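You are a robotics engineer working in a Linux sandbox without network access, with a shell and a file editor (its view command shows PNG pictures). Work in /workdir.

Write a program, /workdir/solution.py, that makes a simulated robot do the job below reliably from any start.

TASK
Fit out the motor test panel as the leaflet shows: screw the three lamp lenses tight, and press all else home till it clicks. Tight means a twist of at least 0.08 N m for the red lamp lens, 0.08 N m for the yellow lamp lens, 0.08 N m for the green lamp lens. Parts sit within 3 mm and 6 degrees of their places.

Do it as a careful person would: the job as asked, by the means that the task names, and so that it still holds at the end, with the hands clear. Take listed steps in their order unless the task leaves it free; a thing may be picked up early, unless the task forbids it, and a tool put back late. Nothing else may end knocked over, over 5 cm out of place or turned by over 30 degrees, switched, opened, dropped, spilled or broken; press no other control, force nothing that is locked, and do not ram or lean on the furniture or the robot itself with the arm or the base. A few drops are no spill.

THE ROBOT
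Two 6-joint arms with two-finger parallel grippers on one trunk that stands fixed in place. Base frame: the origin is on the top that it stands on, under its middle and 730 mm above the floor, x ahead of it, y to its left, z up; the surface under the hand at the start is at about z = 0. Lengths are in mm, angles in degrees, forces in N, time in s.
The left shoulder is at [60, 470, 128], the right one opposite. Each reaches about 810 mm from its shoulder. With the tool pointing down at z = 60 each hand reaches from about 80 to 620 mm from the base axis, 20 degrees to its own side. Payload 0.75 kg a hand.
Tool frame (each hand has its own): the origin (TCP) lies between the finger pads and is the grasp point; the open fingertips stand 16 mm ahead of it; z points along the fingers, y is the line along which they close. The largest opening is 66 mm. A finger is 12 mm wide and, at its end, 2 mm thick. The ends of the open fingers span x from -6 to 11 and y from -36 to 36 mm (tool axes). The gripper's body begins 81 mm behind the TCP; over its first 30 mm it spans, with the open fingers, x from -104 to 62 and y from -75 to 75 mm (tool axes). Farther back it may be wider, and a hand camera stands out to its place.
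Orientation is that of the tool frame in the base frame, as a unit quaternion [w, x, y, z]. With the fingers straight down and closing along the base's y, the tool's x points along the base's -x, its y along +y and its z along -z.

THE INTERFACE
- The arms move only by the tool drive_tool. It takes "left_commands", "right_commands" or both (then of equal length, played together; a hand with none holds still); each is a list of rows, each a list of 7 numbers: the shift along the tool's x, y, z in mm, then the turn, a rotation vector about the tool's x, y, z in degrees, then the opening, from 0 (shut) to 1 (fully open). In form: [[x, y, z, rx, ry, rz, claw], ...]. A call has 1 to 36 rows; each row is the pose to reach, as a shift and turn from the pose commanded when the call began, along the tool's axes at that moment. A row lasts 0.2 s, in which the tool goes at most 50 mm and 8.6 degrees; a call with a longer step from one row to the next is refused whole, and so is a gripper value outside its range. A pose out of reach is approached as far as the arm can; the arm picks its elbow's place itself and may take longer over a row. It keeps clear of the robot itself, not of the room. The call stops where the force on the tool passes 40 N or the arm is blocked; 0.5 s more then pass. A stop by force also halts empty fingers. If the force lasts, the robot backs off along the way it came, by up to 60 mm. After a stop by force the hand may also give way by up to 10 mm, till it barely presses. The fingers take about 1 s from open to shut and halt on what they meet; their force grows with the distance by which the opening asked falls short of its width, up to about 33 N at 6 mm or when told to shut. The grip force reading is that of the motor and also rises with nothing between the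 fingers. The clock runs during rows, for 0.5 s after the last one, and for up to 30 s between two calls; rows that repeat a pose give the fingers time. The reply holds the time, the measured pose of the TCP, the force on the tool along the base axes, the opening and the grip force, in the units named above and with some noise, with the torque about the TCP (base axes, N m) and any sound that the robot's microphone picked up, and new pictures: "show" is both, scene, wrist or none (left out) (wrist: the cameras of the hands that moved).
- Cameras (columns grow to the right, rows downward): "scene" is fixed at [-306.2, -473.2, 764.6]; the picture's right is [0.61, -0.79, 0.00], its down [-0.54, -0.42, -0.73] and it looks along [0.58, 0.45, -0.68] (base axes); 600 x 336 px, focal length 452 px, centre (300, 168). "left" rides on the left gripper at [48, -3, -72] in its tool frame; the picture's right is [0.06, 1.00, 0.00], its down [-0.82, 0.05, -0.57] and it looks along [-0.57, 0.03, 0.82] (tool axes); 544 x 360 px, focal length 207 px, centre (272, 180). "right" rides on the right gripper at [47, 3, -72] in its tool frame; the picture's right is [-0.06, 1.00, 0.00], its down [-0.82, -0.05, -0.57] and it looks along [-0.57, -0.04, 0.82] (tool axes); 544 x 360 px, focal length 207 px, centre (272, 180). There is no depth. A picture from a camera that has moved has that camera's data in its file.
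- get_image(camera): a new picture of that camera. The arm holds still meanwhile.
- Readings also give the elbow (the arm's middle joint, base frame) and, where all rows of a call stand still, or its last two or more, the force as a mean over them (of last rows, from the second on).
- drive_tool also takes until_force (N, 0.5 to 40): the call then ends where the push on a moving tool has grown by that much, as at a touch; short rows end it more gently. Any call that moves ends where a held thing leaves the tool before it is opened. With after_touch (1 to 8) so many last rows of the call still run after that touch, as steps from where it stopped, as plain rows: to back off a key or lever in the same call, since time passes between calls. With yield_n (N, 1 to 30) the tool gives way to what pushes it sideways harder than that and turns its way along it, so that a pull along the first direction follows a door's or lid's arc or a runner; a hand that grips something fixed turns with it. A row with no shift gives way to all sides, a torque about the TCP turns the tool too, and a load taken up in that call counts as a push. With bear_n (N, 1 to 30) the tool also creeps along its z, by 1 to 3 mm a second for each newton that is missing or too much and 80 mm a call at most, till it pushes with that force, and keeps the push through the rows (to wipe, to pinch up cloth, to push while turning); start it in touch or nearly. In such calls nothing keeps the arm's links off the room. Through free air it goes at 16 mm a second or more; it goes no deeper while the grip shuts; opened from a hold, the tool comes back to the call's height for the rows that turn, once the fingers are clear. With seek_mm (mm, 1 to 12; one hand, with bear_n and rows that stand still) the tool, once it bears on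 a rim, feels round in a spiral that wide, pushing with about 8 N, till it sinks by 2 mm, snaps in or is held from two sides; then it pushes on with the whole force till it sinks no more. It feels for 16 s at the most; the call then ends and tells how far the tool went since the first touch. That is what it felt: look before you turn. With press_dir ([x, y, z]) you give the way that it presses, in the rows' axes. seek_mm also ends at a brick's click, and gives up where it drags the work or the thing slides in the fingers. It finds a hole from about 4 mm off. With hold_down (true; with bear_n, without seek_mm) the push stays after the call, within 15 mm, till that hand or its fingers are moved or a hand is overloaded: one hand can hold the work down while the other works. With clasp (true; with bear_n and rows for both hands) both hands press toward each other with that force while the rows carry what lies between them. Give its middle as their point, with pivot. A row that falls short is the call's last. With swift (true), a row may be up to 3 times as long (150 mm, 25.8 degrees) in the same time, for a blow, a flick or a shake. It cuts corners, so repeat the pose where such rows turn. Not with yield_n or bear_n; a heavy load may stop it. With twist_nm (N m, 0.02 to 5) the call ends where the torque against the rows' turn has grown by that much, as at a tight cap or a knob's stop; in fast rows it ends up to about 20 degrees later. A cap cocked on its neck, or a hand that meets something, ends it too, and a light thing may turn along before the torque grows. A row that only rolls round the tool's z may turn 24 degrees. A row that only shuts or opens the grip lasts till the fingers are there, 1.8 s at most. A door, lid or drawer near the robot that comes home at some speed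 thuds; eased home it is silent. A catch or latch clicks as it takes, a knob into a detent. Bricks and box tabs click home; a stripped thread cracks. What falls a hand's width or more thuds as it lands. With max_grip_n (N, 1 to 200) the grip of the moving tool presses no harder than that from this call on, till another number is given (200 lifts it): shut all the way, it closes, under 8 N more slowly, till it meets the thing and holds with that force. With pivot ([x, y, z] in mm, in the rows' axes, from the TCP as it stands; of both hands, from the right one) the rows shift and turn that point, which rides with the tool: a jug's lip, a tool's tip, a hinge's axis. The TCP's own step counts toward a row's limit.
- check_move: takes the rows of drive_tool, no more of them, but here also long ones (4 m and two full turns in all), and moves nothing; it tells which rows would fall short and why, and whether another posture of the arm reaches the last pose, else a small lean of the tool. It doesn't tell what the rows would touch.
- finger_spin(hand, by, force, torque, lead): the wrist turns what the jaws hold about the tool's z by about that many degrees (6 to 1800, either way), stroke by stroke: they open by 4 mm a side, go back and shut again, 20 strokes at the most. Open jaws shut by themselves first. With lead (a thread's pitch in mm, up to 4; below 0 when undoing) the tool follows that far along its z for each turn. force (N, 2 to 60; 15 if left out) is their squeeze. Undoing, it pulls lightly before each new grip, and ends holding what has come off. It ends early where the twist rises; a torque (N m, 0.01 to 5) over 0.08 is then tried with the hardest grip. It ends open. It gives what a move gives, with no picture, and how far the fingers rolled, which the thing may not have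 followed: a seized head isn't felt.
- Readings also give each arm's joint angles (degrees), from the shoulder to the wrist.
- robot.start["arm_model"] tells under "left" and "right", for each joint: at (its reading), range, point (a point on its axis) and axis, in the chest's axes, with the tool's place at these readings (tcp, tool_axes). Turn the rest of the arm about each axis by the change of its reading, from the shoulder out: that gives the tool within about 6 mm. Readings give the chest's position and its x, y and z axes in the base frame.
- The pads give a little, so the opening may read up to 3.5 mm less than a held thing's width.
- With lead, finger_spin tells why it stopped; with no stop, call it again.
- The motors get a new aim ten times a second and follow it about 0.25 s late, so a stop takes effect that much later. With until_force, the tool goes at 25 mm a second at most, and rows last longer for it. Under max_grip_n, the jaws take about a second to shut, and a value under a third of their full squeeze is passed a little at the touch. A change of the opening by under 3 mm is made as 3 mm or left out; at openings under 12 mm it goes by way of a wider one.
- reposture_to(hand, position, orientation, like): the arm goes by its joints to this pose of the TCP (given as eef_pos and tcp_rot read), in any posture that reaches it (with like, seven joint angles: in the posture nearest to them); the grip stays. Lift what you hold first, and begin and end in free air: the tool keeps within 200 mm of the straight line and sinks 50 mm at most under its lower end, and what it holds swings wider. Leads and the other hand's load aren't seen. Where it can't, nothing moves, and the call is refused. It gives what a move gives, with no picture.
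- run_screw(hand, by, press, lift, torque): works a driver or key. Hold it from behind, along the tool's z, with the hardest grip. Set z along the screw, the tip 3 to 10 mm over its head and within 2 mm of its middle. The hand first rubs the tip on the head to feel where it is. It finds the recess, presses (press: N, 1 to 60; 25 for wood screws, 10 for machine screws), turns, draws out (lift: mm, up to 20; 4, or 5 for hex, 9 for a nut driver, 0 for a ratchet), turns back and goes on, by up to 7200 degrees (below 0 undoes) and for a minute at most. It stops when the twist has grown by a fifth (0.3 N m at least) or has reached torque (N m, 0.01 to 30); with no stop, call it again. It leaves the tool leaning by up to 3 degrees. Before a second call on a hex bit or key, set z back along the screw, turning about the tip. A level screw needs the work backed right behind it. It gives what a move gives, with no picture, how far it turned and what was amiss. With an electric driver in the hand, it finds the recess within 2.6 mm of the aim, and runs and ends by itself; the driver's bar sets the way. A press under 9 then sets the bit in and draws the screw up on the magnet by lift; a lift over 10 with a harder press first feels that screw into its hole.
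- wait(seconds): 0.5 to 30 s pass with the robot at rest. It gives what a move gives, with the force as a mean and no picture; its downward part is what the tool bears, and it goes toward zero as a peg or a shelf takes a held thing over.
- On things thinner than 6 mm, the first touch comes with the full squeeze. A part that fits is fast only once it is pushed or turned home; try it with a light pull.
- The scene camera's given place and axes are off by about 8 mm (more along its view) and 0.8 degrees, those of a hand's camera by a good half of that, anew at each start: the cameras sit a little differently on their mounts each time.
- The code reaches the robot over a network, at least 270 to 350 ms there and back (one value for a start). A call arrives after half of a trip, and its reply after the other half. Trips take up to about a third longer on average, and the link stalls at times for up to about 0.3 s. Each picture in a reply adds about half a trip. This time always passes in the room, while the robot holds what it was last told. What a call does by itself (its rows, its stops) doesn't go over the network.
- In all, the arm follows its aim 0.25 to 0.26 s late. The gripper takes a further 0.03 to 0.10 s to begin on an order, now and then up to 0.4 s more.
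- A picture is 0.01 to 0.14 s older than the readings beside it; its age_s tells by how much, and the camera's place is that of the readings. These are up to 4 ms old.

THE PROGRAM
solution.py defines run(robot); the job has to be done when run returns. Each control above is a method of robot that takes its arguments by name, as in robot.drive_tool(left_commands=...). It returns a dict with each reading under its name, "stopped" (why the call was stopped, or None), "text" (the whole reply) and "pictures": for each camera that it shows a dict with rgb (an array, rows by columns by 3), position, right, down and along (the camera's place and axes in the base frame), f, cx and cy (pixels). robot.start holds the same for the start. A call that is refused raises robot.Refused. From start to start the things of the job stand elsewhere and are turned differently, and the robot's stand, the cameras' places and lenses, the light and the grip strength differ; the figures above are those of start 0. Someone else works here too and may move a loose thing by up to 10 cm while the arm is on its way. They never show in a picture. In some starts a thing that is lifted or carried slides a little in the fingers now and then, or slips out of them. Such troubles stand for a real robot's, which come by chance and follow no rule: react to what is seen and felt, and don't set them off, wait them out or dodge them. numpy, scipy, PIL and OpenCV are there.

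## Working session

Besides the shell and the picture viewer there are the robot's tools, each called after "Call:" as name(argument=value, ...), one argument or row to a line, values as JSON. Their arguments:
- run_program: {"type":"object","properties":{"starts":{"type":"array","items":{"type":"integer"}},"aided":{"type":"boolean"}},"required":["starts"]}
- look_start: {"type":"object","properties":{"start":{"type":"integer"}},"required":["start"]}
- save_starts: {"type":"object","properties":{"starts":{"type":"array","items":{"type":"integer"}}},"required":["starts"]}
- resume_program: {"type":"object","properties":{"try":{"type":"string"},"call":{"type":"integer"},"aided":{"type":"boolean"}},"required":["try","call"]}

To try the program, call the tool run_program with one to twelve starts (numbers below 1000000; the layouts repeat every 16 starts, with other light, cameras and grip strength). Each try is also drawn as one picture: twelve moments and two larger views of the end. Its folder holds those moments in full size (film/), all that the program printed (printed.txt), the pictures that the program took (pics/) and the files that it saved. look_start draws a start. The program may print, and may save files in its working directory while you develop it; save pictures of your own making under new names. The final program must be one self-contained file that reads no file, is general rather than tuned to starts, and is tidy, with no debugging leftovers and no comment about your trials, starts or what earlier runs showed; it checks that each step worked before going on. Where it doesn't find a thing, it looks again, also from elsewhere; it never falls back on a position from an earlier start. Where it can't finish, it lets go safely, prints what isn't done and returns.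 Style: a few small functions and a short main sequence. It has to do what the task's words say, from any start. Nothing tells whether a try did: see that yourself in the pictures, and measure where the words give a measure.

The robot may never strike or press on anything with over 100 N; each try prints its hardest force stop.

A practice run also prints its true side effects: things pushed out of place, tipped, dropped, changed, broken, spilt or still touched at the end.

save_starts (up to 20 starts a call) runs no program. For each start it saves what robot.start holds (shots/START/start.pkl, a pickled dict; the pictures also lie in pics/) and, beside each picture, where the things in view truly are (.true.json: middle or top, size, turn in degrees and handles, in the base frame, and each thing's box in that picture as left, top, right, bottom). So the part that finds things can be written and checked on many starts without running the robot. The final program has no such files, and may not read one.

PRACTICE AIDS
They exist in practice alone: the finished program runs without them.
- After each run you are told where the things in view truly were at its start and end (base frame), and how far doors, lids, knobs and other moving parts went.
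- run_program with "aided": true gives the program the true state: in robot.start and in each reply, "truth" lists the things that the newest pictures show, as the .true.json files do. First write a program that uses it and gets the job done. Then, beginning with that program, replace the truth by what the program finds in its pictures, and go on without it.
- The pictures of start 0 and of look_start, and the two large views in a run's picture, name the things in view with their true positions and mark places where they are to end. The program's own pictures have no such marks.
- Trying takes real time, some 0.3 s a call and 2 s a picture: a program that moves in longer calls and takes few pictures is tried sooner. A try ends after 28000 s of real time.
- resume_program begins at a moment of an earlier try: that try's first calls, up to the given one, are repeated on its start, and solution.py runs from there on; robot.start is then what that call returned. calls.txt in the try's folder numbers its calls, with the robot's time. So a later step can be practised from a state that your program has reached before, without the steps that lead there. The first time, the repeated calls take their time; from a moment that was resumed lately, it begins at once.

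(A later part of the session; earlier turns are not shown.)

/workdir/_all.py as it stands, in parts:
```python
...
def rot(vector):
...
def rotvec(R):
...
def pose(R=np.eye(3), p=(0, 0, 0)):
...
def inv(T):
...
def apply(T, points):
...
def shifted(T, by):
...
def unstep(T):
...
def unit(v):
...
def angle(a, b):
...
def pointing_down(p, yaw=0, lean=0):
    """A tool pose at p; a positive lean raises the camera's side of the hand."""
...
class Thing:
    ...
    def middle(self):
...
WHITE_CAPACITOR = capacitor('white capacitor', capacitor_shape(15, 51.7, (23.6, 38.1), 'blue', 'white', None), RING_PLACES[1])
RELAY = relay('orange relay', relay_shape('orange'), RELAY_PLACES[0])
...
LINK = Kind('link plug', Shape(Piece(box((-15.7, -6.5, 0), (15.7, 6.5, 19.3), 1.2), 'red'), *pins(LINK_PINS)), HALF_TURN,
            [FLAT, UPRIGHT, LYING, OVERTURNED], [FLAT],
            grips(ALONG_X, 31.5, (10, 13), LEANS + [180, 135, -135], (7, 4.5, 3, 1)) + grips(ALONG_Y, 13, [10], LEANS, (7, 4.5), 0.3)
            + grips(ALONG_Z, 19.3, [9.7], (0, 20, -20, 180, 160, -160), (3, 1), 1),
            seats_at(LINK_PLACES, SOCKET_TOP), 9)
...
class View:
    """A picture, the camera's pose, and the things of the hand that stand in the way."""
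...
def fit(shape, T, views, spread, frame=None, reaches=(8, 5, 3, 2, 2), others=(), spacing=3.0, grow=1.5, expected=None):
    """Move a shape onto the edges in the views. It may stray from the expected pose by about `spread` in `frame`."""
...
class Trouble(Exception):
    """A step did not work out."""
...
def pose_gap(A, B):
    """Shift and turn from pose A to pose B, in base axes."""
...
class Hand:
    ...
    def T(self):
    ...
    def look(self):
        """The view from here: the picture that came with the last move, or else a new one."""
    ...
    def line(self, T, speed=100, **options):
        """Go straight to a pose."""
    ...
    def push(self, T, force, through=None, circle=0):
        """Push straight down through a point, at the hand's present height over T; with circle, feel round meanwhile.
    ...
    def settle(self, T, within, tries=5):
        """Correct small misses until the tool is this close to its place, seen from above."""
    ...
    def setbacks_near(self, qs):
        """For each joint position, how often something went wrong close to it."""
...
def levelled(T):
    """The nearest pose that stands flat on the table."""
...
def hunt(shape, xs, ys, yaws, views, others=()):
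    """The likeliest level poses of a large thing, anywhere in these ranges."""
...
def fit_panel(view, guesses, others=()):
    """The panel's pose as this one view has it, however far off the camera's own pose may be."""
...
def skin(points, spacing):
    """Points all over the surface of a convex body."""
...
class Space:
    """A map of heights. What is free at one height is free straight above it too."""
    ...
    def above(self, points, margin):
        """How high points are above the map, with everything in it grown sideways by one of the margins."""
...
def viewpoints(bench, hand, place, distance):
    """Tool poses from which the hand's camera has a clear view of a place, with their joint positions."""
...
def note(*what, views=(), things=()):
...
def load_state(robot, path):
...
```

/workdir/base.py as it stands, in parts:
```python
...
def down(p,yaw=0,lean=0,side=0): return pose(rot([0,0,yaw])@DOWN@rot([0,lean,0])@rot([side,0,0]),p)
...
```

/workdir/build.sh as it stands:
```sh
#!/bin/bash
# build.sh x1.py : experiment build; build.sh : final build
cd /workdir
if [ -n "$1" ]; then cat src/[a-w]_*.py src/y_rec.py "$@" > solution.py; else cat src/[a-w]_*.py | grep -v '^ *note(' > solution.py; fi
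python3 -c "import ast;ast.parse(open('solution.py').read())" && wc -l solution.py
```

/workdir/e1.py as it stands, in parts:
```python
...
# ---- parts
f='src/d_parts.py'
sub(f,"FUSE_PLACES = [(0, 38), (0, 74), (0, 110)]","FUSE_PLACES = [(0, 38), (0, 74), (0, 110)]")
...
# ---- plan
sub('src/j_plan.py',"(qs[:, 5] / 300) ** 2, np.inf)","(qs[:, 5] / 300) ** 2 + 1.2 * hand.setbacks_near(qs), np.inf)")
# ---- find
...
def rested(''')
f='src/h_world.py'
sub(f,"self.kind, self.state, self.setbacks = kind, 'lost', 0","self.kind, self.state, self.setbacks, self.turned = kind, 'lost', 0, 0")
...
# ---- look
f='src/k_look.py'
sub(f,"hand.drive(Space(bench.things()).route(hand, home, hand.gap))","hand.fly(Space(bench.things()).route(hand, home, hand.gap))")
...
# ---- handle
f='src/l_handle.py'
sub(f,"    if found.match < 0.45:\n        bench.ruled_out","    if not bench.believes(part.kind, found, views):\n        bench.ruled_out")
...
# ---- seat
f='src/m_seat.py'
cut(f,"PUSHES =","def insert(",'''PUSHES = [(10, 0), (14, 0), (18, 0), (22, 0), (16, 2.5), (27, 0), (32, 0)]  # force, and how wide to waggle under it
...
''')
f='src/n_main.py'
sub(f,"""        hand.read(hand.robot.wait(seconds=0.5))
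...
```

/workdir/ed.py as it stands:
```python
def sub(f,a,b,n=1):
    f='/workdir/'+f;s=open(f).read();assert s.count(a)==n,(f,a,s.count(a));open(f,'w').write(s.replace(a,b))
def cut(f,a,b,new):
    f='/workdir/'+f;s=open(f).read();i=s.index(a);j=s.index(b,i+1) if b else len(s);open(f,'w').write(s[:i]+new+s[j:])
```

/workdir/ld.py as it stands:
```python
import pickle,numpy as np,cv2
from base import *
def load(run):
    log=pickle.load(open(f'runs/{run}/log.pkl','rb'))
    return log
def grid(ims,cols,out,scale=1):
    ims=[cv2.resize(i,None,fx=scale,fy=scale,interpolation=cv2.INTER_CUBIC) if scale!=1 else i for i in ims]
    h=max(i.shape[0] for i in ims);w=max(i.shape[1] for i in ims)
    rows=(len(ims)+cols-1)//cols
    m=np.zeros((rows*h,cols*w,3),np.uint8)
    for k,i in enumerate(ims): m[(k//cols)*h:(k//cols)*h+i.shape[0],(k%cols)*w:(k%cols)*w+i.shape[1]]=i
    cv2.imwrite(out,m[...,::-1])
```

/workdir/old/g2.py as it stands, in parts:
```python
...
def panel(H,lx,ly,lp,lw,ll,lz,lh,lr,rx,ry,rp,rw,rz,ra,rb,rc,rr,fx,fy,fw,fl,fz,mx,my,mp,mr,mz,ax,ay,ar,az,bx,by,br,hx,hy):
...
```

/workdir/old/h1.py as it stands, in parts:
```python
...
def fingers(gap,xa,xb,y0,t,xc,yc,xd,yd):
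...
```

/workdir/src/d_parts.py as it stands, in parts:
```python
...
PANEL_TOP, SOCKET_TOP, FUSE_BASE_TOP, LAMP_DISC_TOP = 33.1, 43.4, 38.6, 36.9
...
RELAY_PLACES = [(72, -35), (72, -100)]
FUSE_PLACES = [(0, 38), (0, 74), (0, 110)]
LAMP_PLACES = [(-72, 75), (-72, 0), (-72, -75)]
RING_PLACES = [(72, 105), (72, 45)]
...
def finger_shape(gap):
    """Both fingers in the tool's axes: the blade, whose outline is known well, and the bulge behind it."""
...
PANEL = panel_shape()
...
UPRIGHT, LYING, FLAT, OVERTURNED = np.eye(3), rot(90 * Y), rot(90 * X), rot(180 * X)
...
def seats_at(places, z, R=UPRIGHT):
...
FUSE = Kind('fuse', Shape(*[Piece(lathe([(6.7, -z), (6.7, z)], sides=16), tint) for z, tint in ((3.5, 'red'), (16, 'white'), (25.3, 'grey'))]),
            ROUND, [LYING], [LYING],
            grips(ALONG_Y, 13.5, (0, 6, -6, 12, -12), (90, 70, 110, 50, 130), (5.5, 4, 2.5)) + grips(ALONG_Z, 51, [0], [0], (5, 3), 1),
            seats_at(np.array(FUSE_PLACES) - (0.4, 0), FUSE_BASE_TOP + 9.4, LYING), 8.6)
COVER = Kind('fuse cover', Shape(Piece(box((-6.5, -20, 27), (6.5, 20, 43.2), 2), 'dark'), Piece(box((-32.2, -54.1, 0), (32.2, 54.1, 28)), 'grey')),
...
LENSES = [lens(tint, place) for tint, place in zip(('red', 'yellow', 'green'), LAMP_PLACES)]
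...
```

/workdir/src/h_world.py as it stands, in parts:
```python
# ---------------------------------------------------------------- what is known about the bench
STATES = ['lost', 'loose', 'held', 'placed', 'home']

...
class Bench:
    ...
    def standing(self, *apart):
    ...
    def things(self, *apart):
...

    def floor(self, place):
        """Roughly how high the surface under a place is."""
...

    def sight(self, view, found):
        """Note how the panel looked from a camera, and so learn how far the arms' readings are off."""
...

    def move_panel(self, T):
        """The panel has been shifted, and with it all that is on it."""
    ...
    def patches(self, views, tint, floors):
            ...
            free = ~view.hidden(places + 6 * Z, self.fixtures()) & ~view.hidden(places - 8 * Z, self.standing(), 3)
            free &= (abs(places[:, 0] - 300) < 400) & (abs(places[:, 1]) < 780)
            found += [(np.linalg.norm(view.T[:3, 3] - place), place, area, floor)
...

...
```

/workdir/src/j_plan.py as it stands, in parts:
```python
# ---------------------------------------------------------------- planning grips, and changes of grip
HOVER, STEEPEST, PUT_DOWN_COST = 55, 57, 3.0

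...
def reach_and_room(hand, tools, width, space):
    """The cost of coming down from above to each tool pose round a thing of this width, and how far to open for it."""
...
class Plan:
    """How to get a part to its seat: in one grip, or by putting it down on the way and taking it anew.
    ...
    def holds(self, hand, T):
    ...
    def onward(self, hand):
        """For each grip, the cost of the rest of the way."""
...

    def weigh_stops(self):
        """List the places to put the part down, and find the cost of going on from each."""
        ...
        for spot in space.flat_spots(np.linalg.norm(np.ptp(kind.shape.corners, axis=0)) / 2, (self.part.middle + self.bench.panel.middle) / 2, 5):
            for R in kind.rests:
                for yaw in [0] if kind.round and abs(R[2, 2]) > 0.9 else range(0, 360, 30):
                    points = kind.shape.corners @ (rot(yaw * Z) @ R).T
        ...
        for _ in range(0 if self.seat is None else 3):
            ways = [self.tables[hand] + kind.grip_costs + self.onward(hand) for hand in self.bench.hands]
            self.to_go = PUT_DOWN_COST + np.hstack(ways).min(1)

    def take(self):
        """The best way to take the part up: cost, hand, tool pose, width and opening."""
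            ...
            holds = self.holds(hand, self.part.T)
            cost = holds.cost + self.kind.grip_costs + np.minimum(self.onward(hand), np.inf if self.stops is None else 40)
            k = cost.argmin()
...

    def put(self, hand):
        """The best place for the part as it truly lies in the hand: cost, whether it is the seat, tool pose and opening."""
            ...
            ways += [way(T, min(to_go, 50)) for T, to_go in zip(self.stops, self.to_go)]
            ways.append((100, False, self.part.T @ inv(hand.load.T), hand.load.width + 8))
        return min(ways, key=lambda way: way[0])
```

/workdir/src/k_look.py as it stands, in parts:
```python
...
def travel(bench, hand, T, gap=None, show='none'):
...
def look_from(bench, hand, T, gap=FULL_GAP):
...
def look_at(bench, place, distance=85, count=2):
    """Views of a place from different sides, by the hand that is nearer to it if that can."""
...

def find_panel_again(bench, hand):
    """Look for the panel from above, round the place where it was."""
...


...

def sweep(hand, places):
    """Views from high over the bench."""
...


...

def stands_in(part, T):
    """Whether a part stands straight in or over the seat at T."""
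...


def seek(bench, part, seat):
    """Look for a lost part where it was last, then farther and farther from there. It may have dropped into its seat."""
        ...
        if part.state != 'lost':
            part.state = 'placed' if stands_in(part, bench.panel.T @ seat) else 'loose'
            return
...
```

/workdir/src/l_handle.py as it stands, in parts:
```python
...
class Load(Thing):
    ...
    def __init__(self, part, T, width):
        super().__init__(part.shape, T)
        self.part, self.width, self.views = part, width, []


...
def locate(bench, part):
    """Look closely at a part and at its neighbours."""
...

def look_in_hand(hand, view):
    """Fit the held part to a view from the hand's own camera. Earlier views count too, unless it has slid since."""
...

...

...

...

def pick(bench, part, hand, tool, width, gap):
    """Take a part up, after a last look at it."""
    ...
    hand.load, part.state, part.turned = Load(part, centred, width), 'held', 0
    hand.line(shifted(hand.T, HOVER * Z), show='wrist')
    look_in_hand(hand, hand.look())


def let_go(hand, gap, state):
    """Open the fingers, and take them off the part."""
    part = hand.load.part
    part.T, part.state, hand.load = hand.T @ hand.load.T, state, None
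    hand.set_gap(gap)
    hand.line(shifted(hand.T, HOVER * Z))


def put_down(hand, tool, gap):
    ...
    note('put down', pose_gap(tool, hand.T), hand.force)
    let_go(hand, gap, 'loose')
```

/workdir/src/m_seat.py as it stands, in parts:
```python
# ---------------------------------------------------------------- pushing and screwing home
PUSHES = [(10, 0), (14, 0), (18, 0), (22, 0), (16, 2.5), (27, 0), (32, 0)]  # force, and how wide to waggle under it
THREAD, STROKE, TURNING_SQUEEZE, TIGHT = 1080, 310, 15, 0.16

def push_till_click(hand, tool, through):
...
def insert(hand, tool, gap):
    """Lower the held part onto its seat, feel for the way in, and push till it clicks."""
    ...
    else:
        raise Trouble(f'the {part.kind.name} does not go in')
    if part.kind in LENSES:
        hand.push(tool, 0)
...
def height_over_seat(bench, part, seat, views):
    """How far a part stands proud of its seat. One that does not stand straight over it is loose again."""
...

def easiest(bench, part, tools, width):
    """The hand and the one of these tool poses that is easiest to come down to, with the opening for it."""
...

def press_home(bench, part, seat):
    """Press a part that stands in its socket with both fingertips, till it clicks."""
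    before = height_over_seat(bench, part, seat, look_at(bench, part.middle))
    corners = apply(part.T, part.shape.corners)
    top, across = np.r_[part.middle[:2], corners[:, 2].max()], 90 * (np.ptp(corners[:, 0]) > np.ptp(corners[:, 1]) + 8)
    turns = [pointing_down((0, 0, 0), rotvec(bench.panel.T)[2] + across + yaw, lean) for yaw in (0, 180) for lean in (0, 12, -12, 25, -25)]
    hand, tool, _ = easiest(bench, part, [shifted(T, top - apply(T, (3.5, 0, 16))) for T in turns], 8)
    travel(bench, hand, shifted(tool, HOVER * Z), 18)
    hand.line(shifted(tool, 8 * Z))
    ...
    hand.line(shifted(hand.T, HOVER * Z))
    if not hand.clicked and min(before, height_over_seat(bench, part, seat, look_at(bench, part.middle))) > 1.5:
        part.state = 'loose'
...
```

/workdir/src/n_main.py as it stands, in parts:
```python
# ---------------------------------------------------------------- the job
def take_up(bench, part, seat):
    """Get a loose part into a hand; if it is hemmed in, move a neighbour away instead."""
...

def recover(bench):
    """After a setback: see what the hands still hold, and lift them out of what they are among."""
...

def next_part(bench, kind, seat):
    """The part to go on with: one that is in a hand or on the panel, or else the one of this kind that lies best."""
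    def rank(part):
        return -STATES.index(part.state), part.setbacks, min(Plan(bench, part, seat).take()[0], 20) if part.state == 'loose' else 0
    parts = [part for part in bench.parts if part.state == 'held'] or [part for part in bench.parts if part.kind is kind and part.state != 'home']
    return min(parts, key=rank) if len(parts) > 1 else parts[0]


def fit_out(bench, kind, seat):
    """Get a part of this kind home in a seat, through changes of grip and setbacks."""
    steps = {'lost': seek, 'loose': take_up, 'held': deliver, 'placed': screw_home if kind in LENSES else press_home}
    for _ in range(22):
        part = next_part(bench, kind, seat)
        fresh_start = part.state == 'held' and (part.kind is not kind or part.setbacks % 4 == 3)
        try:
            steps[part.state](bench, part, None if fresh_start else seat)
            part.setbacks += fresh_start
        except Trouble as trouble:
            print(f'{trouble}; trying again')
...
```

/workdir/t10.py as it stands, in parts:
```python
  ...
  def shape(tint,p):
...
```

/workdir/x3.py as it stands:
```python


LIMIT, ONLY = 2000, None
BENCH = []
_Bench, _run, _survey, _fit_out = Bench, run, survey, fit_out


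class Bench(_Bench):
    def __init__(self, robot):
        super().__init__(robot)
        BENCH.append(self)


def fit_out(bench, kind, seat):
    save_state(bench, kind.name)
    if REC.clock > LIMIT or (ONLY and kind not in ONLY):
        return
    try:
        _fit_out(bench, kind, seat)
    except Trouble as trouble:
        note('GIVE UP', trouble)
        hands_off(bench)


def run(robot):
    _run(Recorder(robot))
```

View /workdir/v/a.png

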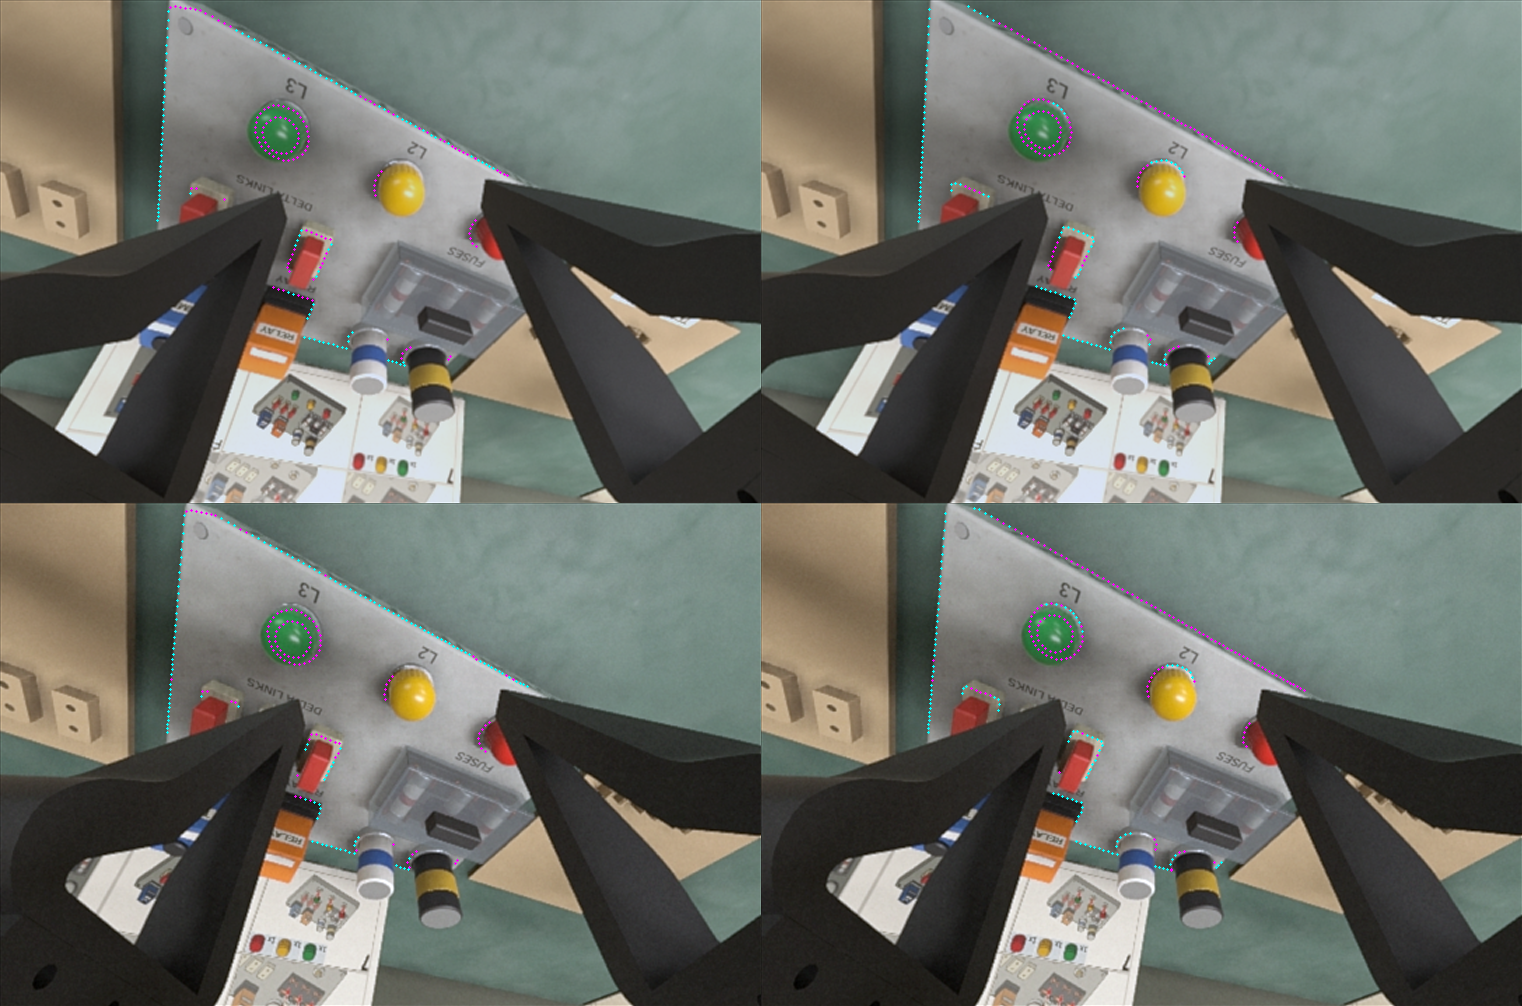

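```bash
cd /workdir; cp -r src old/src_011; cat > /tmp/e.py <<'E'
import sys;sys.path.insert(0,'/workdir')
from ed import *
sub('src/d_parts.py','seats_at(np.array(FUSE_PLACES) - (0.4, 0), FUSE_BASE_TOP + 9.4, LYING)','seats_at(FUSE_PLACES, FUSE_BASE_TOP + 9.4, LYING)')
# world
sub('src/h_world.py',"STATES = ['lost', 'loose', 'held', 'placed', 'home']","URGENCY = ['held', 'placed', 'lost', 'loose']  # the states of a part that is not home yet")
cut('src/h_world.py','    def floor(self, place):','    def sight(','''    def on_panel(self, place):
        return (abs(apply(inv(self.panel.T), place)[:2]) < PANEL[0].points.max(0)[:2]).all()

    def floor(self, place):
        """Roughly how high the surface under a place is."""
        return PANEL_TOP + 4 if self.on_panel(place) else 6

''')
sub('src/h_world.py',"(abs(places[:, 1]) < 780)","(abs(places[:, 1]) < 730) & (abs(places[:, 1] - self.panel.T[1, 3]) < 730)")
# plan
sub('src/j_plan.py','HOVER, STEEPEST, PUT_DOWN_COST = 55, 57, 3.0','HOVER, STEEPEST, PUT_DOWN_COST, PUT_BACK_COST = 55, 57, 3.0, 100')
sub('src/j_plan.py','''    def weigh_stops(self):''','''    def rests(self):
        """The attitudes in which to put the part down. Unless it needs a stand for that, the one it was found in will do too."""
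        kind, ups = self.kind, (self.part.T @ self.kind.spins)[:, 2, :3]
        found_in = max(kind.attitudes, key=lambda R: (ups @ R[2]).max())
        return kind.rests if kind.stands or any(R is found_in for R in kind.rests) else kind.rests + [found_in]

    def weigh_stops(self):''')
sub('src/j_plan.py','for R in kind.rests:\n','for R in self.rests():\n')
sub('src/j_plan.py','np.minimum(self.onward(hand), np.inf if self.stops is None else 40)','self.onward(hand)')
sub('src/j_plan.py','ways.append((100, False,','ways.append((PUT_BACK_COST, False,')
# look
cut('src/k_look.py','def find_panel_again(','def sweep(','''def panel_shift(bench, found, places):
    """How far a fit has the panel from where it was taken to be, at these places on it."""
    return np.linalg.norm((apply(found.T, places) - apply(bench.panel.T, places))[..., :2], axis=-1).max()


def follow_panel(bench, hand):
    """Look for the panel from above, round the place where it was. Returns how far it has been moved."""
    (x, y), yaw = bench.panel.T[:2, 3], rotvec(bench.panel.T)[2]
    for dx, dy in ((0, 40), (-50, -30), (30, 110), (-30, 70)):
        view = look_from(bench, hand, pointing_down((x + dx, y + hand.side * dy, 250)), None)
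        found = fit_panel(view, [bench.panel.T], bench.standing())
        if found.match < 0.75:
            guesses = hunt(PANEL, (x - 120, x + 120), (y - 120, y + 120), yaw + np.arange(-24, 25, 4), [view])
            found = fit_panel(view, [bench.panel.T, *guesses], bench.standing())
        moved = panel_shift(bench, found, [(*at, SOCKET_TOP) for at in LAMP_PLACES + RELAY_PLACES + RING_PLACES])
        note('from above', found.match, found.count, moved, unstep(found.T), unstep(bench.panel.T))
        if found.match > 0.6 and found.count > 120:
            if moved > 1.8:
                note('PANEL MOVED')
                bench.move_panel(levelled(found.T))
            bench.sight(view, found)
            return moved
    raise Trouble('the panel is not to be seen')


def check_panel(bench, view):
    """Make sure that the panel is where it was. Its sides mirror the table, so only a look from above can tell that it is not."""
    hand, here = view.hand, view.hand.T
    place, allowed = apply(inv(bench.panel.T), here[:3, 3] * (1, 1, 0) + SOCKET_TOP * Z), 3.9 - 2.5 * here[2, 2] ** 2
    found = fit_panel(view, [bench.panel.T], bench.standing())
    note('panel', found.match, found.count, apply(found.T, place) - apply(bench.panel.T, place))
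    if found.count > 120 and (found.match < 0.5 or panel_shift(bench, found, place) > allowed):
        if follow_panel(bench, hand) > 8:
            raise Trouble('the panel was not where it had been')
        travel(bench, hand, here)
    if found.match > 0.78 or panel_shift(bench, found, place) < allowed:
        bench.sight(view, found)


''')
cut('src/k_look.py','def stands_in(','def seek(','''def stands_in(part, T, proud=None):
    """Whether a part stands straight in or over the seat at T, and no higher than so much."""
    off, tilt = part.T[:3, 3] - T[:3, 3], angle(part.T[:3, 2], T[:3, 2])
    return np.linalg.norm(off[:2]) < 4 and off[2] < (proud or part.kind.entry + 3) and (tilt < 12 or part.kind is FUSE and tilt > 168)


def found_in_seat(bench, part, seat, proud=None):
    """Whether a part that was taken to be loose stands in its seat after all."""
    if not bench.on_panel(part.middle):
        return False
    follow_panel(bench, min(bench.hands, key=lambda hand: hand.side * hand.T[1, 3]))
    return stands_in(part, bench.panel.T @ seat, proud)


''')
sub('src/k_look.py',"'placed' if stands_in(part, bench.panel.T @ seat) else 'loose'","'placed' if found_in_seat(bench, part, seat) else 'loose'")
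# handle
sub('src/l_handle.py',"self.part, self.width, self.views = part, width, []","self.part, self.width, self.views, self.tries_left = part, width, [], 3")
cut('src/l_handle.py','def look_in_hand(','def pick(','''def has_slid(stays, slid, fall):
    """Whether a part fits clearly better in a new place in the fingers. Less is asked if it went the way that things fall."""
    better = slid.score > stays.score + (0 if slid.match > stays.match + 0.15 else 25)
    return better and slid.match > (0.5 if angle(fall, -Z) < 35 else 0.66)


def look_in_hand(hand, view):
    """Fit the held part to a view from the hand's own camera. Earlier views count too, unless it has slid since."""
    load = hand.load
    if not hand.holds(load.width):
        raise Trouble(f'the {load.part.kind.name} is not held as it was')
    new = View(view.picture, hand.mount, [Thing(finger_shape(round(load.width)), np.eye(4))], hand.balance)
    sight = unit(load.middle - hand.mount[:3, 3])
    frame = pose(rot(angle(Z, sight) * unit(np.cross(Z, sight))), 8 * Z)
    swing = 0 if load.part.kind in LENSES else 18  # a lens mirrors its surroundings, so its tilt can't be read from its outline

    def fitted(guesses, views, spread, reaches=(10, 7, 5, 3, 2, 2)):
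        return max((fit(load.shape, T, views, spread, frame, reaches, spacing=4, grow=1) for T in guesses), key=lambda found: found.score)

    slides = [pose(rot(turn * Y), (x, 0, z + 10)) @ pose(p=-10 * Z) for x, z, turn in itertools.product((-5, 5), (-5, 5), {-swing, 0, swing})]
    slid = fitted([T @ load.T for T in [np.eye(4), *slides]], [new], (3, 0.7, 3, 2, 1 + swing / 4, 2))
    if load.part.kind.stands:
        slid = fitted([slid.T @ pose(rot(turn * Z)) for turn in (0, 90, -90)], [new], (3, 0.7, 3, 2, 5, 2))
    kept = fitted([load.T], load.views + [new], (2, 0.7, 0.1, 2, 1 + swing / 4, 2))
    stays = fitted([kept.T], [new], [0.01] * 6, [2])
    note('in hand', kept.match, stays.match, stays.count, slid.match, slid.count, unstep(kept.T @ inv(load.T)), unstep(slid.T @ inv(load.T)), views=[new], things=[Thing(load.shape, kept.T)])
    if has_slid(stays, slid, hand.T[:3, :3] @ (apply(slid.T, load.shape.middle) - load.middle)):
        note('SLID', views=[new], things=[Thing(load.shape, slid.T)])
        load.T, load.views = slid.T, [new]
    elif stays.match > 0.4 or not load.views:
        load.T, load.views = kept.T, load.views[-2:] + [new]
    view.in_hand.append(Thing(load.shape, hand.T @ load.T))


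''')
sub('src/l_handle.py','''    hand.line(shifted(hand.T, HOVER * Z), show='wrist')
    look_in_hand(hand, hand.look())
''','''    try:
        hand.line(shifted(hand.T, HOVER * Z), show='wrist')
    except Trouble:
        if bench.on_panel(part.middle):  # it is fast in its socket, and must not be hauled on
            hand.load, part.state = None, 'lost'
        raise
    look_in_hand(hand, hand.look())
''')
sub('src/l_handle.py','''    let_go(hand, gap, 'loose')

''','''    let_go(hand, gap, 'loose')


def easiest(bench, part, tools, width):
    """The hand and the one of these tool poses that is easiest to come down to, with the opening for it."""
    ways = [(cost + 4 * (1 + tool[2, 2]), hand, tool, gap) for hand in bench.hands
            for tool, cost, gap in zip(tools, *reach_and_room(hand, np.array(tools), width, Space(bench.things(part))))]
    cost, *way = min(ways, key=lambda way: way[0])
    if np.isinf(cost):
        raise Trouble(f'no hand gets at the {part.kind.name}')
    return way


def touch_top(bench, part):
    """Set two fingertips on top of a part, in line with its length. Returns the hand, its pose and the point between them."""
    corners = apply(part.T, part.shape.corners)
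    top, across = np.r_[part.middle[:2], corners[:, 2].max()], min(range(0, 180, 3), key=lambda yaw: np.ptp(corners @ rot(yaw * Z) @ X))
    turns = [pointing_down((0, 0, 0), across + yaw, lean) for yaw in (0, 180) for lean in (0, 12, -12, 25, -25, 40, -40)]
    hand, tool, _ = easiest(bench, part, [shifted(T, top - apply(T, (3.5, 0, 16))) for T in turns], 8)
    travel(bench, hand, shifted(tool, HOVER * Z), 18)
    hand.line(shifted(tool, 8 * Z))
    hand.settle(shifted(tool, 8 * Z), 1)
    hand.line(shifted(tool, -3 * Z), 20)
    return hand, tool, top


def drag_clear(bench, part):
    """Draw a hemmed-in part toward the open, with the fingertips on its top."""
    space, points = Space(bench.things(part)), apply(part.T, skin(part.shape.corners, 4))

    def in_the_way(way):
        return sum(weight * np.maximum(-2 - space.above(points + share * way, margin), 0).sum()
                   for share, margin, weight in ((0.3, 0, 1), (0.6, 0, 1), (1, 0, 1), (1, 2, 0.1)))

    way = min((20 * rot(turn * Z) @ X for turn in bench.chance.permutation(range(0, 360, 15))), key=in_the_way)
    hand, tool, top = touch_top(bench, part)
    for share, force in ((0, 4), (1, 4), (1, 0)):
        hand.push(shifted(tool, share * way), force, top + share * way)
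        note('drag', way, pose_gap(tool, hand.T), hand.force)
    part.T = shifted(part.T, (hand.T - tool)[:3, 3] * (1, 1, 0))
    hand.line(shifted(hand.T, HOVER * Z))

''')
# seat
sub('src/m_seat.py','(22, 0), (16, 2.5), (27, 0), (32, 0)]','(22, 0), (4, 3), (14, 0), (21, 0), (27, 0), (32, 0)]')
sub('src/m_seat.py',"""    else:
        raise Trouble(f'the {part.kind.name} does not go in')""","""    else:
        hand.load.tries_left = 0
        raise Trouble(f'the {part.kind.name} does not go in')""")
cut('src/m_seat.py','def easiest(','    hand.line(shifted(hand.T, HOVER * Z))\n    if not hand.clicked and','''def press_home(bench, part, seat):
    """Press a part that stands in its socket with both fingertips, till it clicks."""
    before = height_over_seat(bench, part, seat, look_at(bench, part.middle))
    for hand in bench.hands:
        hand.clicked = False
    hand, tool, top = touch_top(bench, part)
    push_till_click(hand, tool, top)
''')
sub('src/m_seat.py','look_at(bench, part.middle))) > 1.5:','look_at(bench, part.middle))) > HOME_WITHIN:')
sub('src/m_seat.py','THREAD, STROKE, TURNING_SQUEEZE, TIGHT = 1080, 310, 15, 0.16','HOME_WITHIN, THREAD, STROKE, TURNING_SQUEEZE, TIGHT = 1.5, 1080, 310, 15, 0.16')
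# main
cut('src/n_main.py','def take_up(','def recover(','''def make_room(bench, part, seat):
    """Free a hemmed-in part: move the neighbour that is in the way, or else the part itself."""
    for other in sorted(bench.standing(part), key=lambda other: np.linalg.norm(other.middle - part.middle))[:3]:
        if other.state == 'loose' and np.isfinite(Plan(bench, part, seat, other).take()[0]):
            locate(bench, other)
            cost, *way = Plan(bench, other, None).take()
            if np.isfinite(cost):
                note('MOVE NEIGHBOUR', other.kind.name)
                pick(bench, other, *way)
                return deliver(bench, other, None)
    note('DRAG')
    drag_clear(bench, part)


def take_up(bench, part, seat):
    """Get a loose part into a hand, in a grip with which it can go on."""
    locate(bench, part)
    if found_in_seat(bench, part, seat, HOME_WITHIN):
        part.state = 'placed'
        return
    cost, *way = Plan(bench, part, seat).take()
    note('take', cost, way[0].name, way[1][:3, 3], angle(way[1][:3, 2], -Z), way[2], way[3])
    if np.isfinite(cost):
        pick(bench, part, *way)
    else:
        make_room(bench, part, seat)


def deliver(bench, part, seat):
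    """Take a held part to its seat, or else to a place from which a better grip can be had."""
    hand = next(hand for hand in bench.hands if hand.load)
    cost, to_seat, tool, gap = Plan(bench, part, seat if hand.load.tries_left > 0 else None).put(hand)
    note('deliver', cost, to_seat, tool[:3, 3], angle(tool[:3, 2], -Z), gap)
    hand.load.tries_left -= 1
    goal = inv(bench.panel.T) @ tool @ hand.load.T
    view = look_from(bench, hand, shifted(tool, HOVER * Z), None)
    look_in_hand(hand, view)
    if to_seat:
        check_panel(bench, view)
    now = bench.panel.T @ goal @ inv(hand.load.T)
    if np.linalg.norm(pose_gap(tool, now)) > 9:
        raise Trouble(f'the {part.kind.name} has slid in the fingers')
    (insert if to_seat else put_down)(hand, now, gap)
    if cost == PUT_BACK_COST:
        raise Trouble(f'the {part.kind.name} could only be put back')


''')
cut('src/n_main.py','def next_part(','        except Trouble as trouble:','''def next_part(bench, kind, seat):
    """The part to go on with: one that is in a hand, unaccounted for or on the panel, or else the one of this kind that lies best."""
    def rank(part):
        if part.state != 'loose':
            return URGENCY.index(part.state),
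        return URGENCY.index(part.state), not bench.on_panel(part.middle), part.setbacks + min(Plan(bench, part, seat).take()[0], 20) / 10
    parts = [part for part in bench.parts if part.state == 'held'] or [part for part in bench.parts if part.kind is kind and part.state != 'home']
    return min(parts, key=rank) if len(parts) > 1 else parts[0]


def fit_out(bench, kind, seat):
    """Get a part of this kind home in a seat, through changes of grip and setbacks."""
    steps = {'lost': seek, 'loose': take_up, 'held': deliver, 'placed': screw_home if kind in LENSES else press_home}
    for _ in range(32):
        part = next_part(bench, kind, seat)
        try:
            steps[part.state](bench, part, seat if part.kind is kind else None)
''')
E
python3 /tmp/e.py; sed -n 95,125p src/n_main.py; ./build.sh x3.py
```

```text
    """Put down what is still held, and leave both hands open and clear."""
    for hand in bench.hands:
        for _ in range(3):
            try:
                recover(bench)
                if hand.load:
                    deliver(bench, hand.load.part, None)
                park(bench, hand)
                break
            except (Trouble, hand.robot.Refused) as trouble:
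                print(trouble)


def run(robot):
    bench = Bench(robot)
    to_do = [(kind, seat) for kind in LEAFLET_ORDER for seat in kind.seats]
    try:
        survey(bench)
        while to_do:
            fit_out(bench, *to_do[0])
            to_do.pop(0)
    except (Trouble, robot.Refused) as trouble:
        print(trouble)
    hands_off(bench)
    print('Not done: ' + ', '.join(kind.name for kind, _ in to_do) if to_do else 'All parts are home and the lenses are tight.')
1832 solution.py
```

```bash
cd /workdir; python3 a7.py 011_start{48,50,56,57,58,59,60,61,62,63} 2>&1 | grep -i "fuse" | grep -v cover | head -50; cat > t14.py <<'E'
from dev import *
for s in (48,50,56,57,58,59,60,61,62,63):
    B=load_state(None,'runs/011_start%d/state_30.pkl'%s);o=''
    for h in B.hands:
        for d in (140,190):
            tools,qs=viewpoints(B,h,B.panel.middle,d)
            c=apply(inv(B.panel.T),(tools@h.mount)[:,:3,3]) if len(qs) else np.zeros((0,3))
            ins=(abs(c[:,:2])<(100,135)).all(1)
            o+=' | %s %d: %d/%d'%(h.name[0],d,ins.sum(),len(qs))
    print(s,B.panel.T[:2,3],o)
E
python3 t14.py
```

```text
fuse
48 [282.9   52.87]  | l 140: 85/113 | l 190: 66/96 | r 140: 46/59 | r 190: 33/50
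50 [281.77  51.3 ]  | l 140: 86/113 | l 190: 65/95 | r 140: 48/59 | r 190: 32/50
56 [324.99  50.03]  | l 140: 83/111 | l 190: 59/92 | r 140: 46/62 | r 190: 31/50
57 [285.71 -49.5 ]  | l 140: 50/61 | l 190: 34/52 | r 140: 93/112 | r 190: 64/91
58 [329.84 151.03]  | l 140: 110/147 | l 190: 84/128 | r 140: 12/22 | r 190: 7/17
59 [331.31  49.97]  | l 140: 90/108 | l 190: 62/90 | r 140: 43/61 | r 190: 29/47
60 [332.69   3.58]  | l 140: 68/93 | l 190: 43/63 | r 140: 73/93 | r 190: 44/64
61 [278.28  51.42]  | l 140: 93/113 | l 190: 68/97 | r 140: 49/64 | r 190: 33/52
62 [334.3  102.38]  | l 140: 105/130 | l 190: 79/112 | r 140: 24/39 | r 190: 18/30
63 [332.19   4.38]  | l 140: 67/93 | l 190: 42/64 | r 140: 64/83 | r 190: 39/58
```

```bash
cd /workdir; python3 a7.py 011_start{48,50,56,57,58,59,60,61,62,63} 2>&1 | awk '/^fuse$/{f=1} /^fuse cover/{f=0} f' | head -50; cat a7.py
```

```text
fuse
48  162 l lean  2.44 err [ 0.1  0.3 -0.7] tool-frame [-0.1  0.3  0.7] inhand [-0.2 -0.   1.5] pan [-0.   0.2  0.3] yaw -90.0 tilt 2
48  178 l lean  2.92 err [ 0.6 -0.1 -0.9] tool-frame [-0.6 -0.1  0.9] inhand [0.  0.1 0.7] pan [-0.   0.1  0.1] yaw 90.0 tilt 2
48  194 l lean  5.30 err [-0.1 -0.2 -1.3] tool-frame [ 0.1 -0.3  1.3] inhand [-0.3 -0.   2. ] pan [-0.   0.1 -0. ] yaw 90.0 tilt 159
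50  146 l lean  2.64 err [-0.9  0.  -0.6] tool-frame [0.8 0.  0.6] inhand [-0.1 -0.1 -0.3] pan [-0.2  0.   0. ] yaw 89.0 tilt 1
50  209 l lean 11.90 err [ 0.1 -0.4 -0.4] tool-frame [0.1 0.5 0.3] inhand [-0.1 -0.1 -0.4] pan [-0.2 -0.2  0. ] yaw 93.0 tilt 13
50  224 l lean 12.02 err [ 0.1 -0.7  0.7] tool-frame [ 0.   0.5 -0.9] inhand [-0.2 -0.1  0. ] pan [-0.3 -0.2 -0.1] yaw 94.0 tilt 13
50  237 l lean 12.30 err [ 0.8 -0.9  2.9] tool-frame [ 0.7  0.3 -3. ] inhand [-0.2 -0.1  0.4] pan [-0.4 -0.2 -0.1] yaw 94.0 tilt 13
50  271 l lean  6.05 err [ 0.6 -0.1 -1.7] tool-frame [-0.5  0.1  1.7] inhand [-0.4 -0.   2.4] pan [-0.2  0.2  0.1] yaw 89.0 tilt 6
50  303 l lean  1.33 err [ 0.2 -0.7 -1.2] tool-frame [-0.2 -0.7  1.2] inhand [0.3 0.1 0.2] pan [-0.1 -0.   0. ] yaw -90.0 tilt 24
50  322 l lean  6.32 err [-0.2 -0.4 -0.7] tool-frame [-0.2  0.3  0.8] inhand [0.1 0.  0.1] pan [-0.8 -0.4  0.1] yaw 90.0 tilt 28
56  154 l lean  3.86 err [-0.2 -0.5 -0.4] tool-frame [ 0.2 -0.5  0.4] inhand [ 0.  -0.  -0.3] pan [-0.1 -0.3 -0.2] yaw 90.0 tilt 1
56  172 l lean  3.22 err [ 0.3  0.2 -1.4] tool-frame [-0.4  0.3  1.4] inhand [-0.   0.   1.2] pan [-0.2 -0.2 -0. ] yaw -90.0 tilt 2
56  190 l lean 19.01 err [-0.4  0.3 -0.7] tool-frame [-0.6 -0.4  0.5] inhand [-0.2 -0.   1.2] pan [-0.1 -0.5 -0.4] yaw -81.0 tilt 103
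57  155 l lean  1.19 err [-0.8  0.  -0.9] tool-frame [-0.7 -0.   1. ] inhand [-0.2  0.   2.6] pan [-0.3  0.1  0.1] yaw -90.0 tilt 3
57  192 l lean  3.28 err [-1.1 -0.6 -0.6] tool-frame [ 1.1 -0.6  0.6] inhand [-0.3 -0.2 -0.1] pan [ 0.3 -0.2  1.4] yaw 89.0 tilt 2
57  209 l lean  3.19 err [-0.5 -0.7 -0.2] tool-frame [-0.5  0.7  0.1] inhand [0.1 0.  0.1] pan [ 0.2 -0.6 -0.1] yaw 90.0 tilt 44
58  117 l lean  1.32 err [-0.2  0.4 -0.1] tool-frame [-0.2 -0.5  0.1] inhand [-0.1  0.1  2.7] pan [-0.  -0.3 -0.1] yaw -91.0 tilt 4
58  135 l lean  1.40 err [-0.2 -0.4 -0.4] tool-frame [-0.2  0.4  0.4] inhand [-0.5 -0.1  2.6] pan [-0.  -0.2 -0. ] yaw 92.0 tilt 18
58  169 l lean  3.08 err [-4.9 -0.7 -4.8] tool-frame [-4.4  1.1  5.2] inhand [ 2.3 -3.4  5. ] pan [-0.3 -0.4 -0.4] yaw 89.0 tilt 7
58  181 l lean  6.73 err [-4.4 -0.1 -4.9] tool-frame [-3.9  0.4  5.3] inhand [ 2.1 -3.5  5.3] pan [-0.  -0.2 -0.5] yaw 88.0 tilt 9
58  191 l lean  6.98 err [-3.1 -0.6 -3.9] tool-frame [-2.9  0.8  4. ] inhand [ 2.2 -3.7  1.8] pan [-0.3 -0.2 -0.4] yaw 89.0 tilt 6
58  216 l lean  7.08 err [ 0.2 -0.5 -0.9] tool-frame [-0.2 -0.4  0.9] inhand [0.1 0.  0.1] pan [0.1 0.2 0.2] yaw -91.0 tilt 6
59  131 l lean  4.00 err [-0.2  0.4 -0.9] tool-frame [0.2 0.3 1. ] inhand [-0.  -0.  -0.4] pan [-0.3  0.1 -0. ] yaw -91.0 tilt 112
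59  148 l lean  0.72 err [-0.8 -0.6  0.9] tool-frame [ 0.8 -0.5 -0.9] inhand [ 0.1  0.  -0.2] pan [-0.   0.4  0.1] yaw 90.0 tilt 1
59  166 l lean  2.42 err [-0.   0.3 -0. ] tool-frame [0.  0.3 0. ] inhand [0.  0.  0.2] pan [-0.  -0.2 -0.3] yaw 90.0 tilt 1
60  133 l lean  2.63 err [-0.6  0.2 -0.3] tool-frame [0.5 0.3 0.3] inhand [-0.2 -0.2 -0.1] pan [-0.1 -0.3  0.3] yaw 90.0 tilt 1
60  153 l lean  0.92 err [-1.  -0.3 -0.2] tool-frame [ 1.  -0.2  0.3] inhand [-0.2 -0.2 -1. ] pan [ 0.1  0.  -0.1] yaw -91.0 tilt 1
60  200 l lean 21.53 err [-2.6  0.4 -0.6] tool-frame [-2.1 -0.5  1.7] inhand [0.8 0.5 0.2] pan [ 0.  -0.5 -0.3] yaw -85.0 tilt 162
60  215 l lean 20.20 err [-1.9 -0.3 -0.3] tool-frame [-1.7  0.   0.9] inhand [ 1.2  0.5 -5.5] pan [ 0.2 -0.2  0.2] yaw -84.0 tilt 148
60  230 l lean 14.82 err [-1.5 -0.1 -0.1] tool-frame [-1.4 -0.1  0.5] inhand [  1.9  -2.8 -10.2] pan [ 0.1 -0.4  0.4] yaw -86.0 tilt 151
60  255 l lean  2.47 err [ 0.4  0.3 -1.9] tool-frame [-0.5  0.2  1.9] inhand [ 0.3  0.2 -0.2] pan [-0.1  0.1 -0.1] yaw -91.0 tilt 2
60  276 l lean  3.73 err [-0.9 -0.5 -0.7] tool-frame [-0.9  0.3  0.9] inhand [-0.6 -0.3  1. ] pan [-0.2 -0.2  0.2] yaw -89.0 tilt 162
60  321 l lean  2.78 err [-0.2 -0.  -0.2] tool-frame [0.2 0.  0.2] inhand [0.1 0.1 1.1] pan [ 0.1  0.2 -0.2] yaw -90.0 tilt 155
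61  205 l lean  5.47 err [ 3.4  1.1 -2. ] tool-frame [-3.4  1.3  1.9] inhand [ 0.5  0.3 -0.7] pan [0.6 0.2 0. ] yaw -89.0 tilt 4
61  224 l lean  5.73 err [ 1.8  0.6 -1.9] tool-frame [-1.8  0.8  1.8] inhand [-0.2  0.1  1.7] pan [-0.1  0.2  0.2] yaw -89.0 tilt 6
61  241 l lean 17.85 err [ 0.4  1.  -4. ] tool-frame [-0.8 -1.2  3.9] inhand [-0.1  0.2  2.6] pan [-0.2 -0.2 -0.2] yaw 91.0 tilt 4
62  156 l lean  6.00 err [-0.6 -0.5 -0.3] tool-frame [ 0.6 -0.5  0.3] inhand [ 0.1 -0.  -0.5] pan [ 0. -0.  0.] yaw 90.0 tilt 8
62  180 l lean 20.70 err [-0.1  0.4  0. ] tool-frame [-0.1 -0.4 -0. ] inhand [-0.2 -0.1  0.3] pan [-0.  -0.4  0.1] yaw 89.0 tilt 3
62  203 l lean  6.54 err [-0.6 -0.5 -0.8] tool-frame [-0.5  0.4  0.9] inhand [-1.  -0.1  4.6] pan [-0.9 -0.2 -0.3] yaw 90.0 tilt 7
63  123 l lean  3.27 err [ 0.9  0.5 -1.8] tool-frame [-0.9  0.4  1.8] inhand [-0.2  0.   2. ] pan [ 0.   0.1 -0.1] yaw 90.0 tilt 177
63  138 l lean 19.07 err [-0.1 -0.4 -0.2] tool-frame [-0.  -0.4  0.2] inhand [-0.2  0.   1.7] pan [-0.4 -0.2  0. ] yaw -90.0 tilt 11
63  176 l lean  3.44 err [-0.8 -0.2 -0.6] tool-frame [-0.7  0.2  0.7] inhand [-0.4  0.2  5.5] pan [-1.2 -0.1 -0.5] yaw -90.0 tilt 19
from dev import *
import re
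def vec(s): return np.array(s.split(),float)
rows={}
for run in sys.argv[1:]:
    r=rec(run);cur=None;d=[]
    for l in open('runs/%s/notes.txt'%run):
        if '   find' in l: continue
        w=l.split();i=int(w[0]);v=re.findall(r'\[([^\]]*)\]',l)
        if 'stopped in row' in l and run[:3]=='009': break
        if w[2]=='locate': cur=l.split('locate ')[1].split(' 0.')[0].split(' 1.')[0];d=np.zeros(6)
        if w[2]=='in': d=d+vec(v[0]);last=vec(v[1])-vec(v[0])
        if w[2]=='SLID': d=d+last
        if w[2]=='deliver': lean=w[-2]
        if w[2]=='panel': pan=vec(v[0])
        if w[2]=='above':
            x=r[i][2];T=x['truth'];p=[t for y in r for t in y[2].get('truth',[]) if t['name']=='test panel'][0]['centre']
            kind=[k for k in LEAFLET_ORDER if k.name==cur][0]
            h='left' if 'left_commands' in r[i][1] else 'right'
            c=[t for t in T if t['name']==cur.replace('fuse','cartridge fuse' if cur=='fuse' else 'fuse')]
            if not c: continue
            t=min(c,key=lambda t:np.linalg.norm(np.array(t['centre'])-x[h+'_eef_pos']))
            c=np.array(t['centre'])-(p[0],p[1],0)
            e=min((c-apply(s,kind.shape.middle)-vec(v[0])[:3] for s in kind.seats),key=np.linalg.norm)
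            R=Rotation.from_quat(np.roll(x[h+'_tcp_rot'],-1)).as_matrix()
            rows.setdefault(cur,[]).append('%s %4d %s lean %5s err %s tool-frame %s inhand %s pan %s yaw %s tilt %s'%(run[-2:],i,h[0],lean,e.round(1),(e@R).round(1),d[[0,2,4]].round(1),pan.round(1),t['yaw'],t['tilt']))
for k,v in rows.items(): print(k);print('\n'.join(v))
```

```bash
cd /workdir; cat > /tmp/e.py <<'E'
import sys;sys.path.insert(0,'/workdir')
from ed import *
sub('src/k_look.py','''    for dx, dy in ((0, 40), (-50, -30), (30, 110), (-30, 70)):
        view = look_from(bench, hand, pointing_down((x + dx, y + hand.side * dy, 250)), None)
''','''    tools, qs = viewpoints(bench, hand, bench.panel.middle, 175)
    aside = np.abs(apply(inv(bench.panel.T), (tools @ hand.mount)[:, :3, 3])[:, :2] / (70, 100)).max(1)
    cost = 100 * np.maximum(aside, 1) + np.abs(qs - hand.q).max(1) / 3 + 40 * hand.setbacks_near(qs)
    for k in np.argsort(cost)[:12:3]:
        view = look_from(bench, hand, tools[k], None)
''')
E
python3 /tmp/e.py; cat > x5.py <<'E'
# forces the rare paths: a drag before each first pick, and a look from above at each delivery
_take_up, _check_panel = take_up, check_panel
ONLY = [WHITE_CAPACITOR, RELAY, FUSE, LINK, LENSES[0]]


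def take_up(bench, part, seat):
    if not hasattr(part, 'dragged'):
        part.dragged = True
        locate(bench, part)
        note('DRAG')
        return drag_clear(bench, part)
    _take_up(bench, part, seat)


def check_panel(bench, view):
    here = view.hand.T
    follow_panel(bench, view.hand)
    travel(bench, view.hand, here)
    _check_panel(bench, view)
E
./build.sh x3.py x5.py
```

```text
1854 solution.py
```

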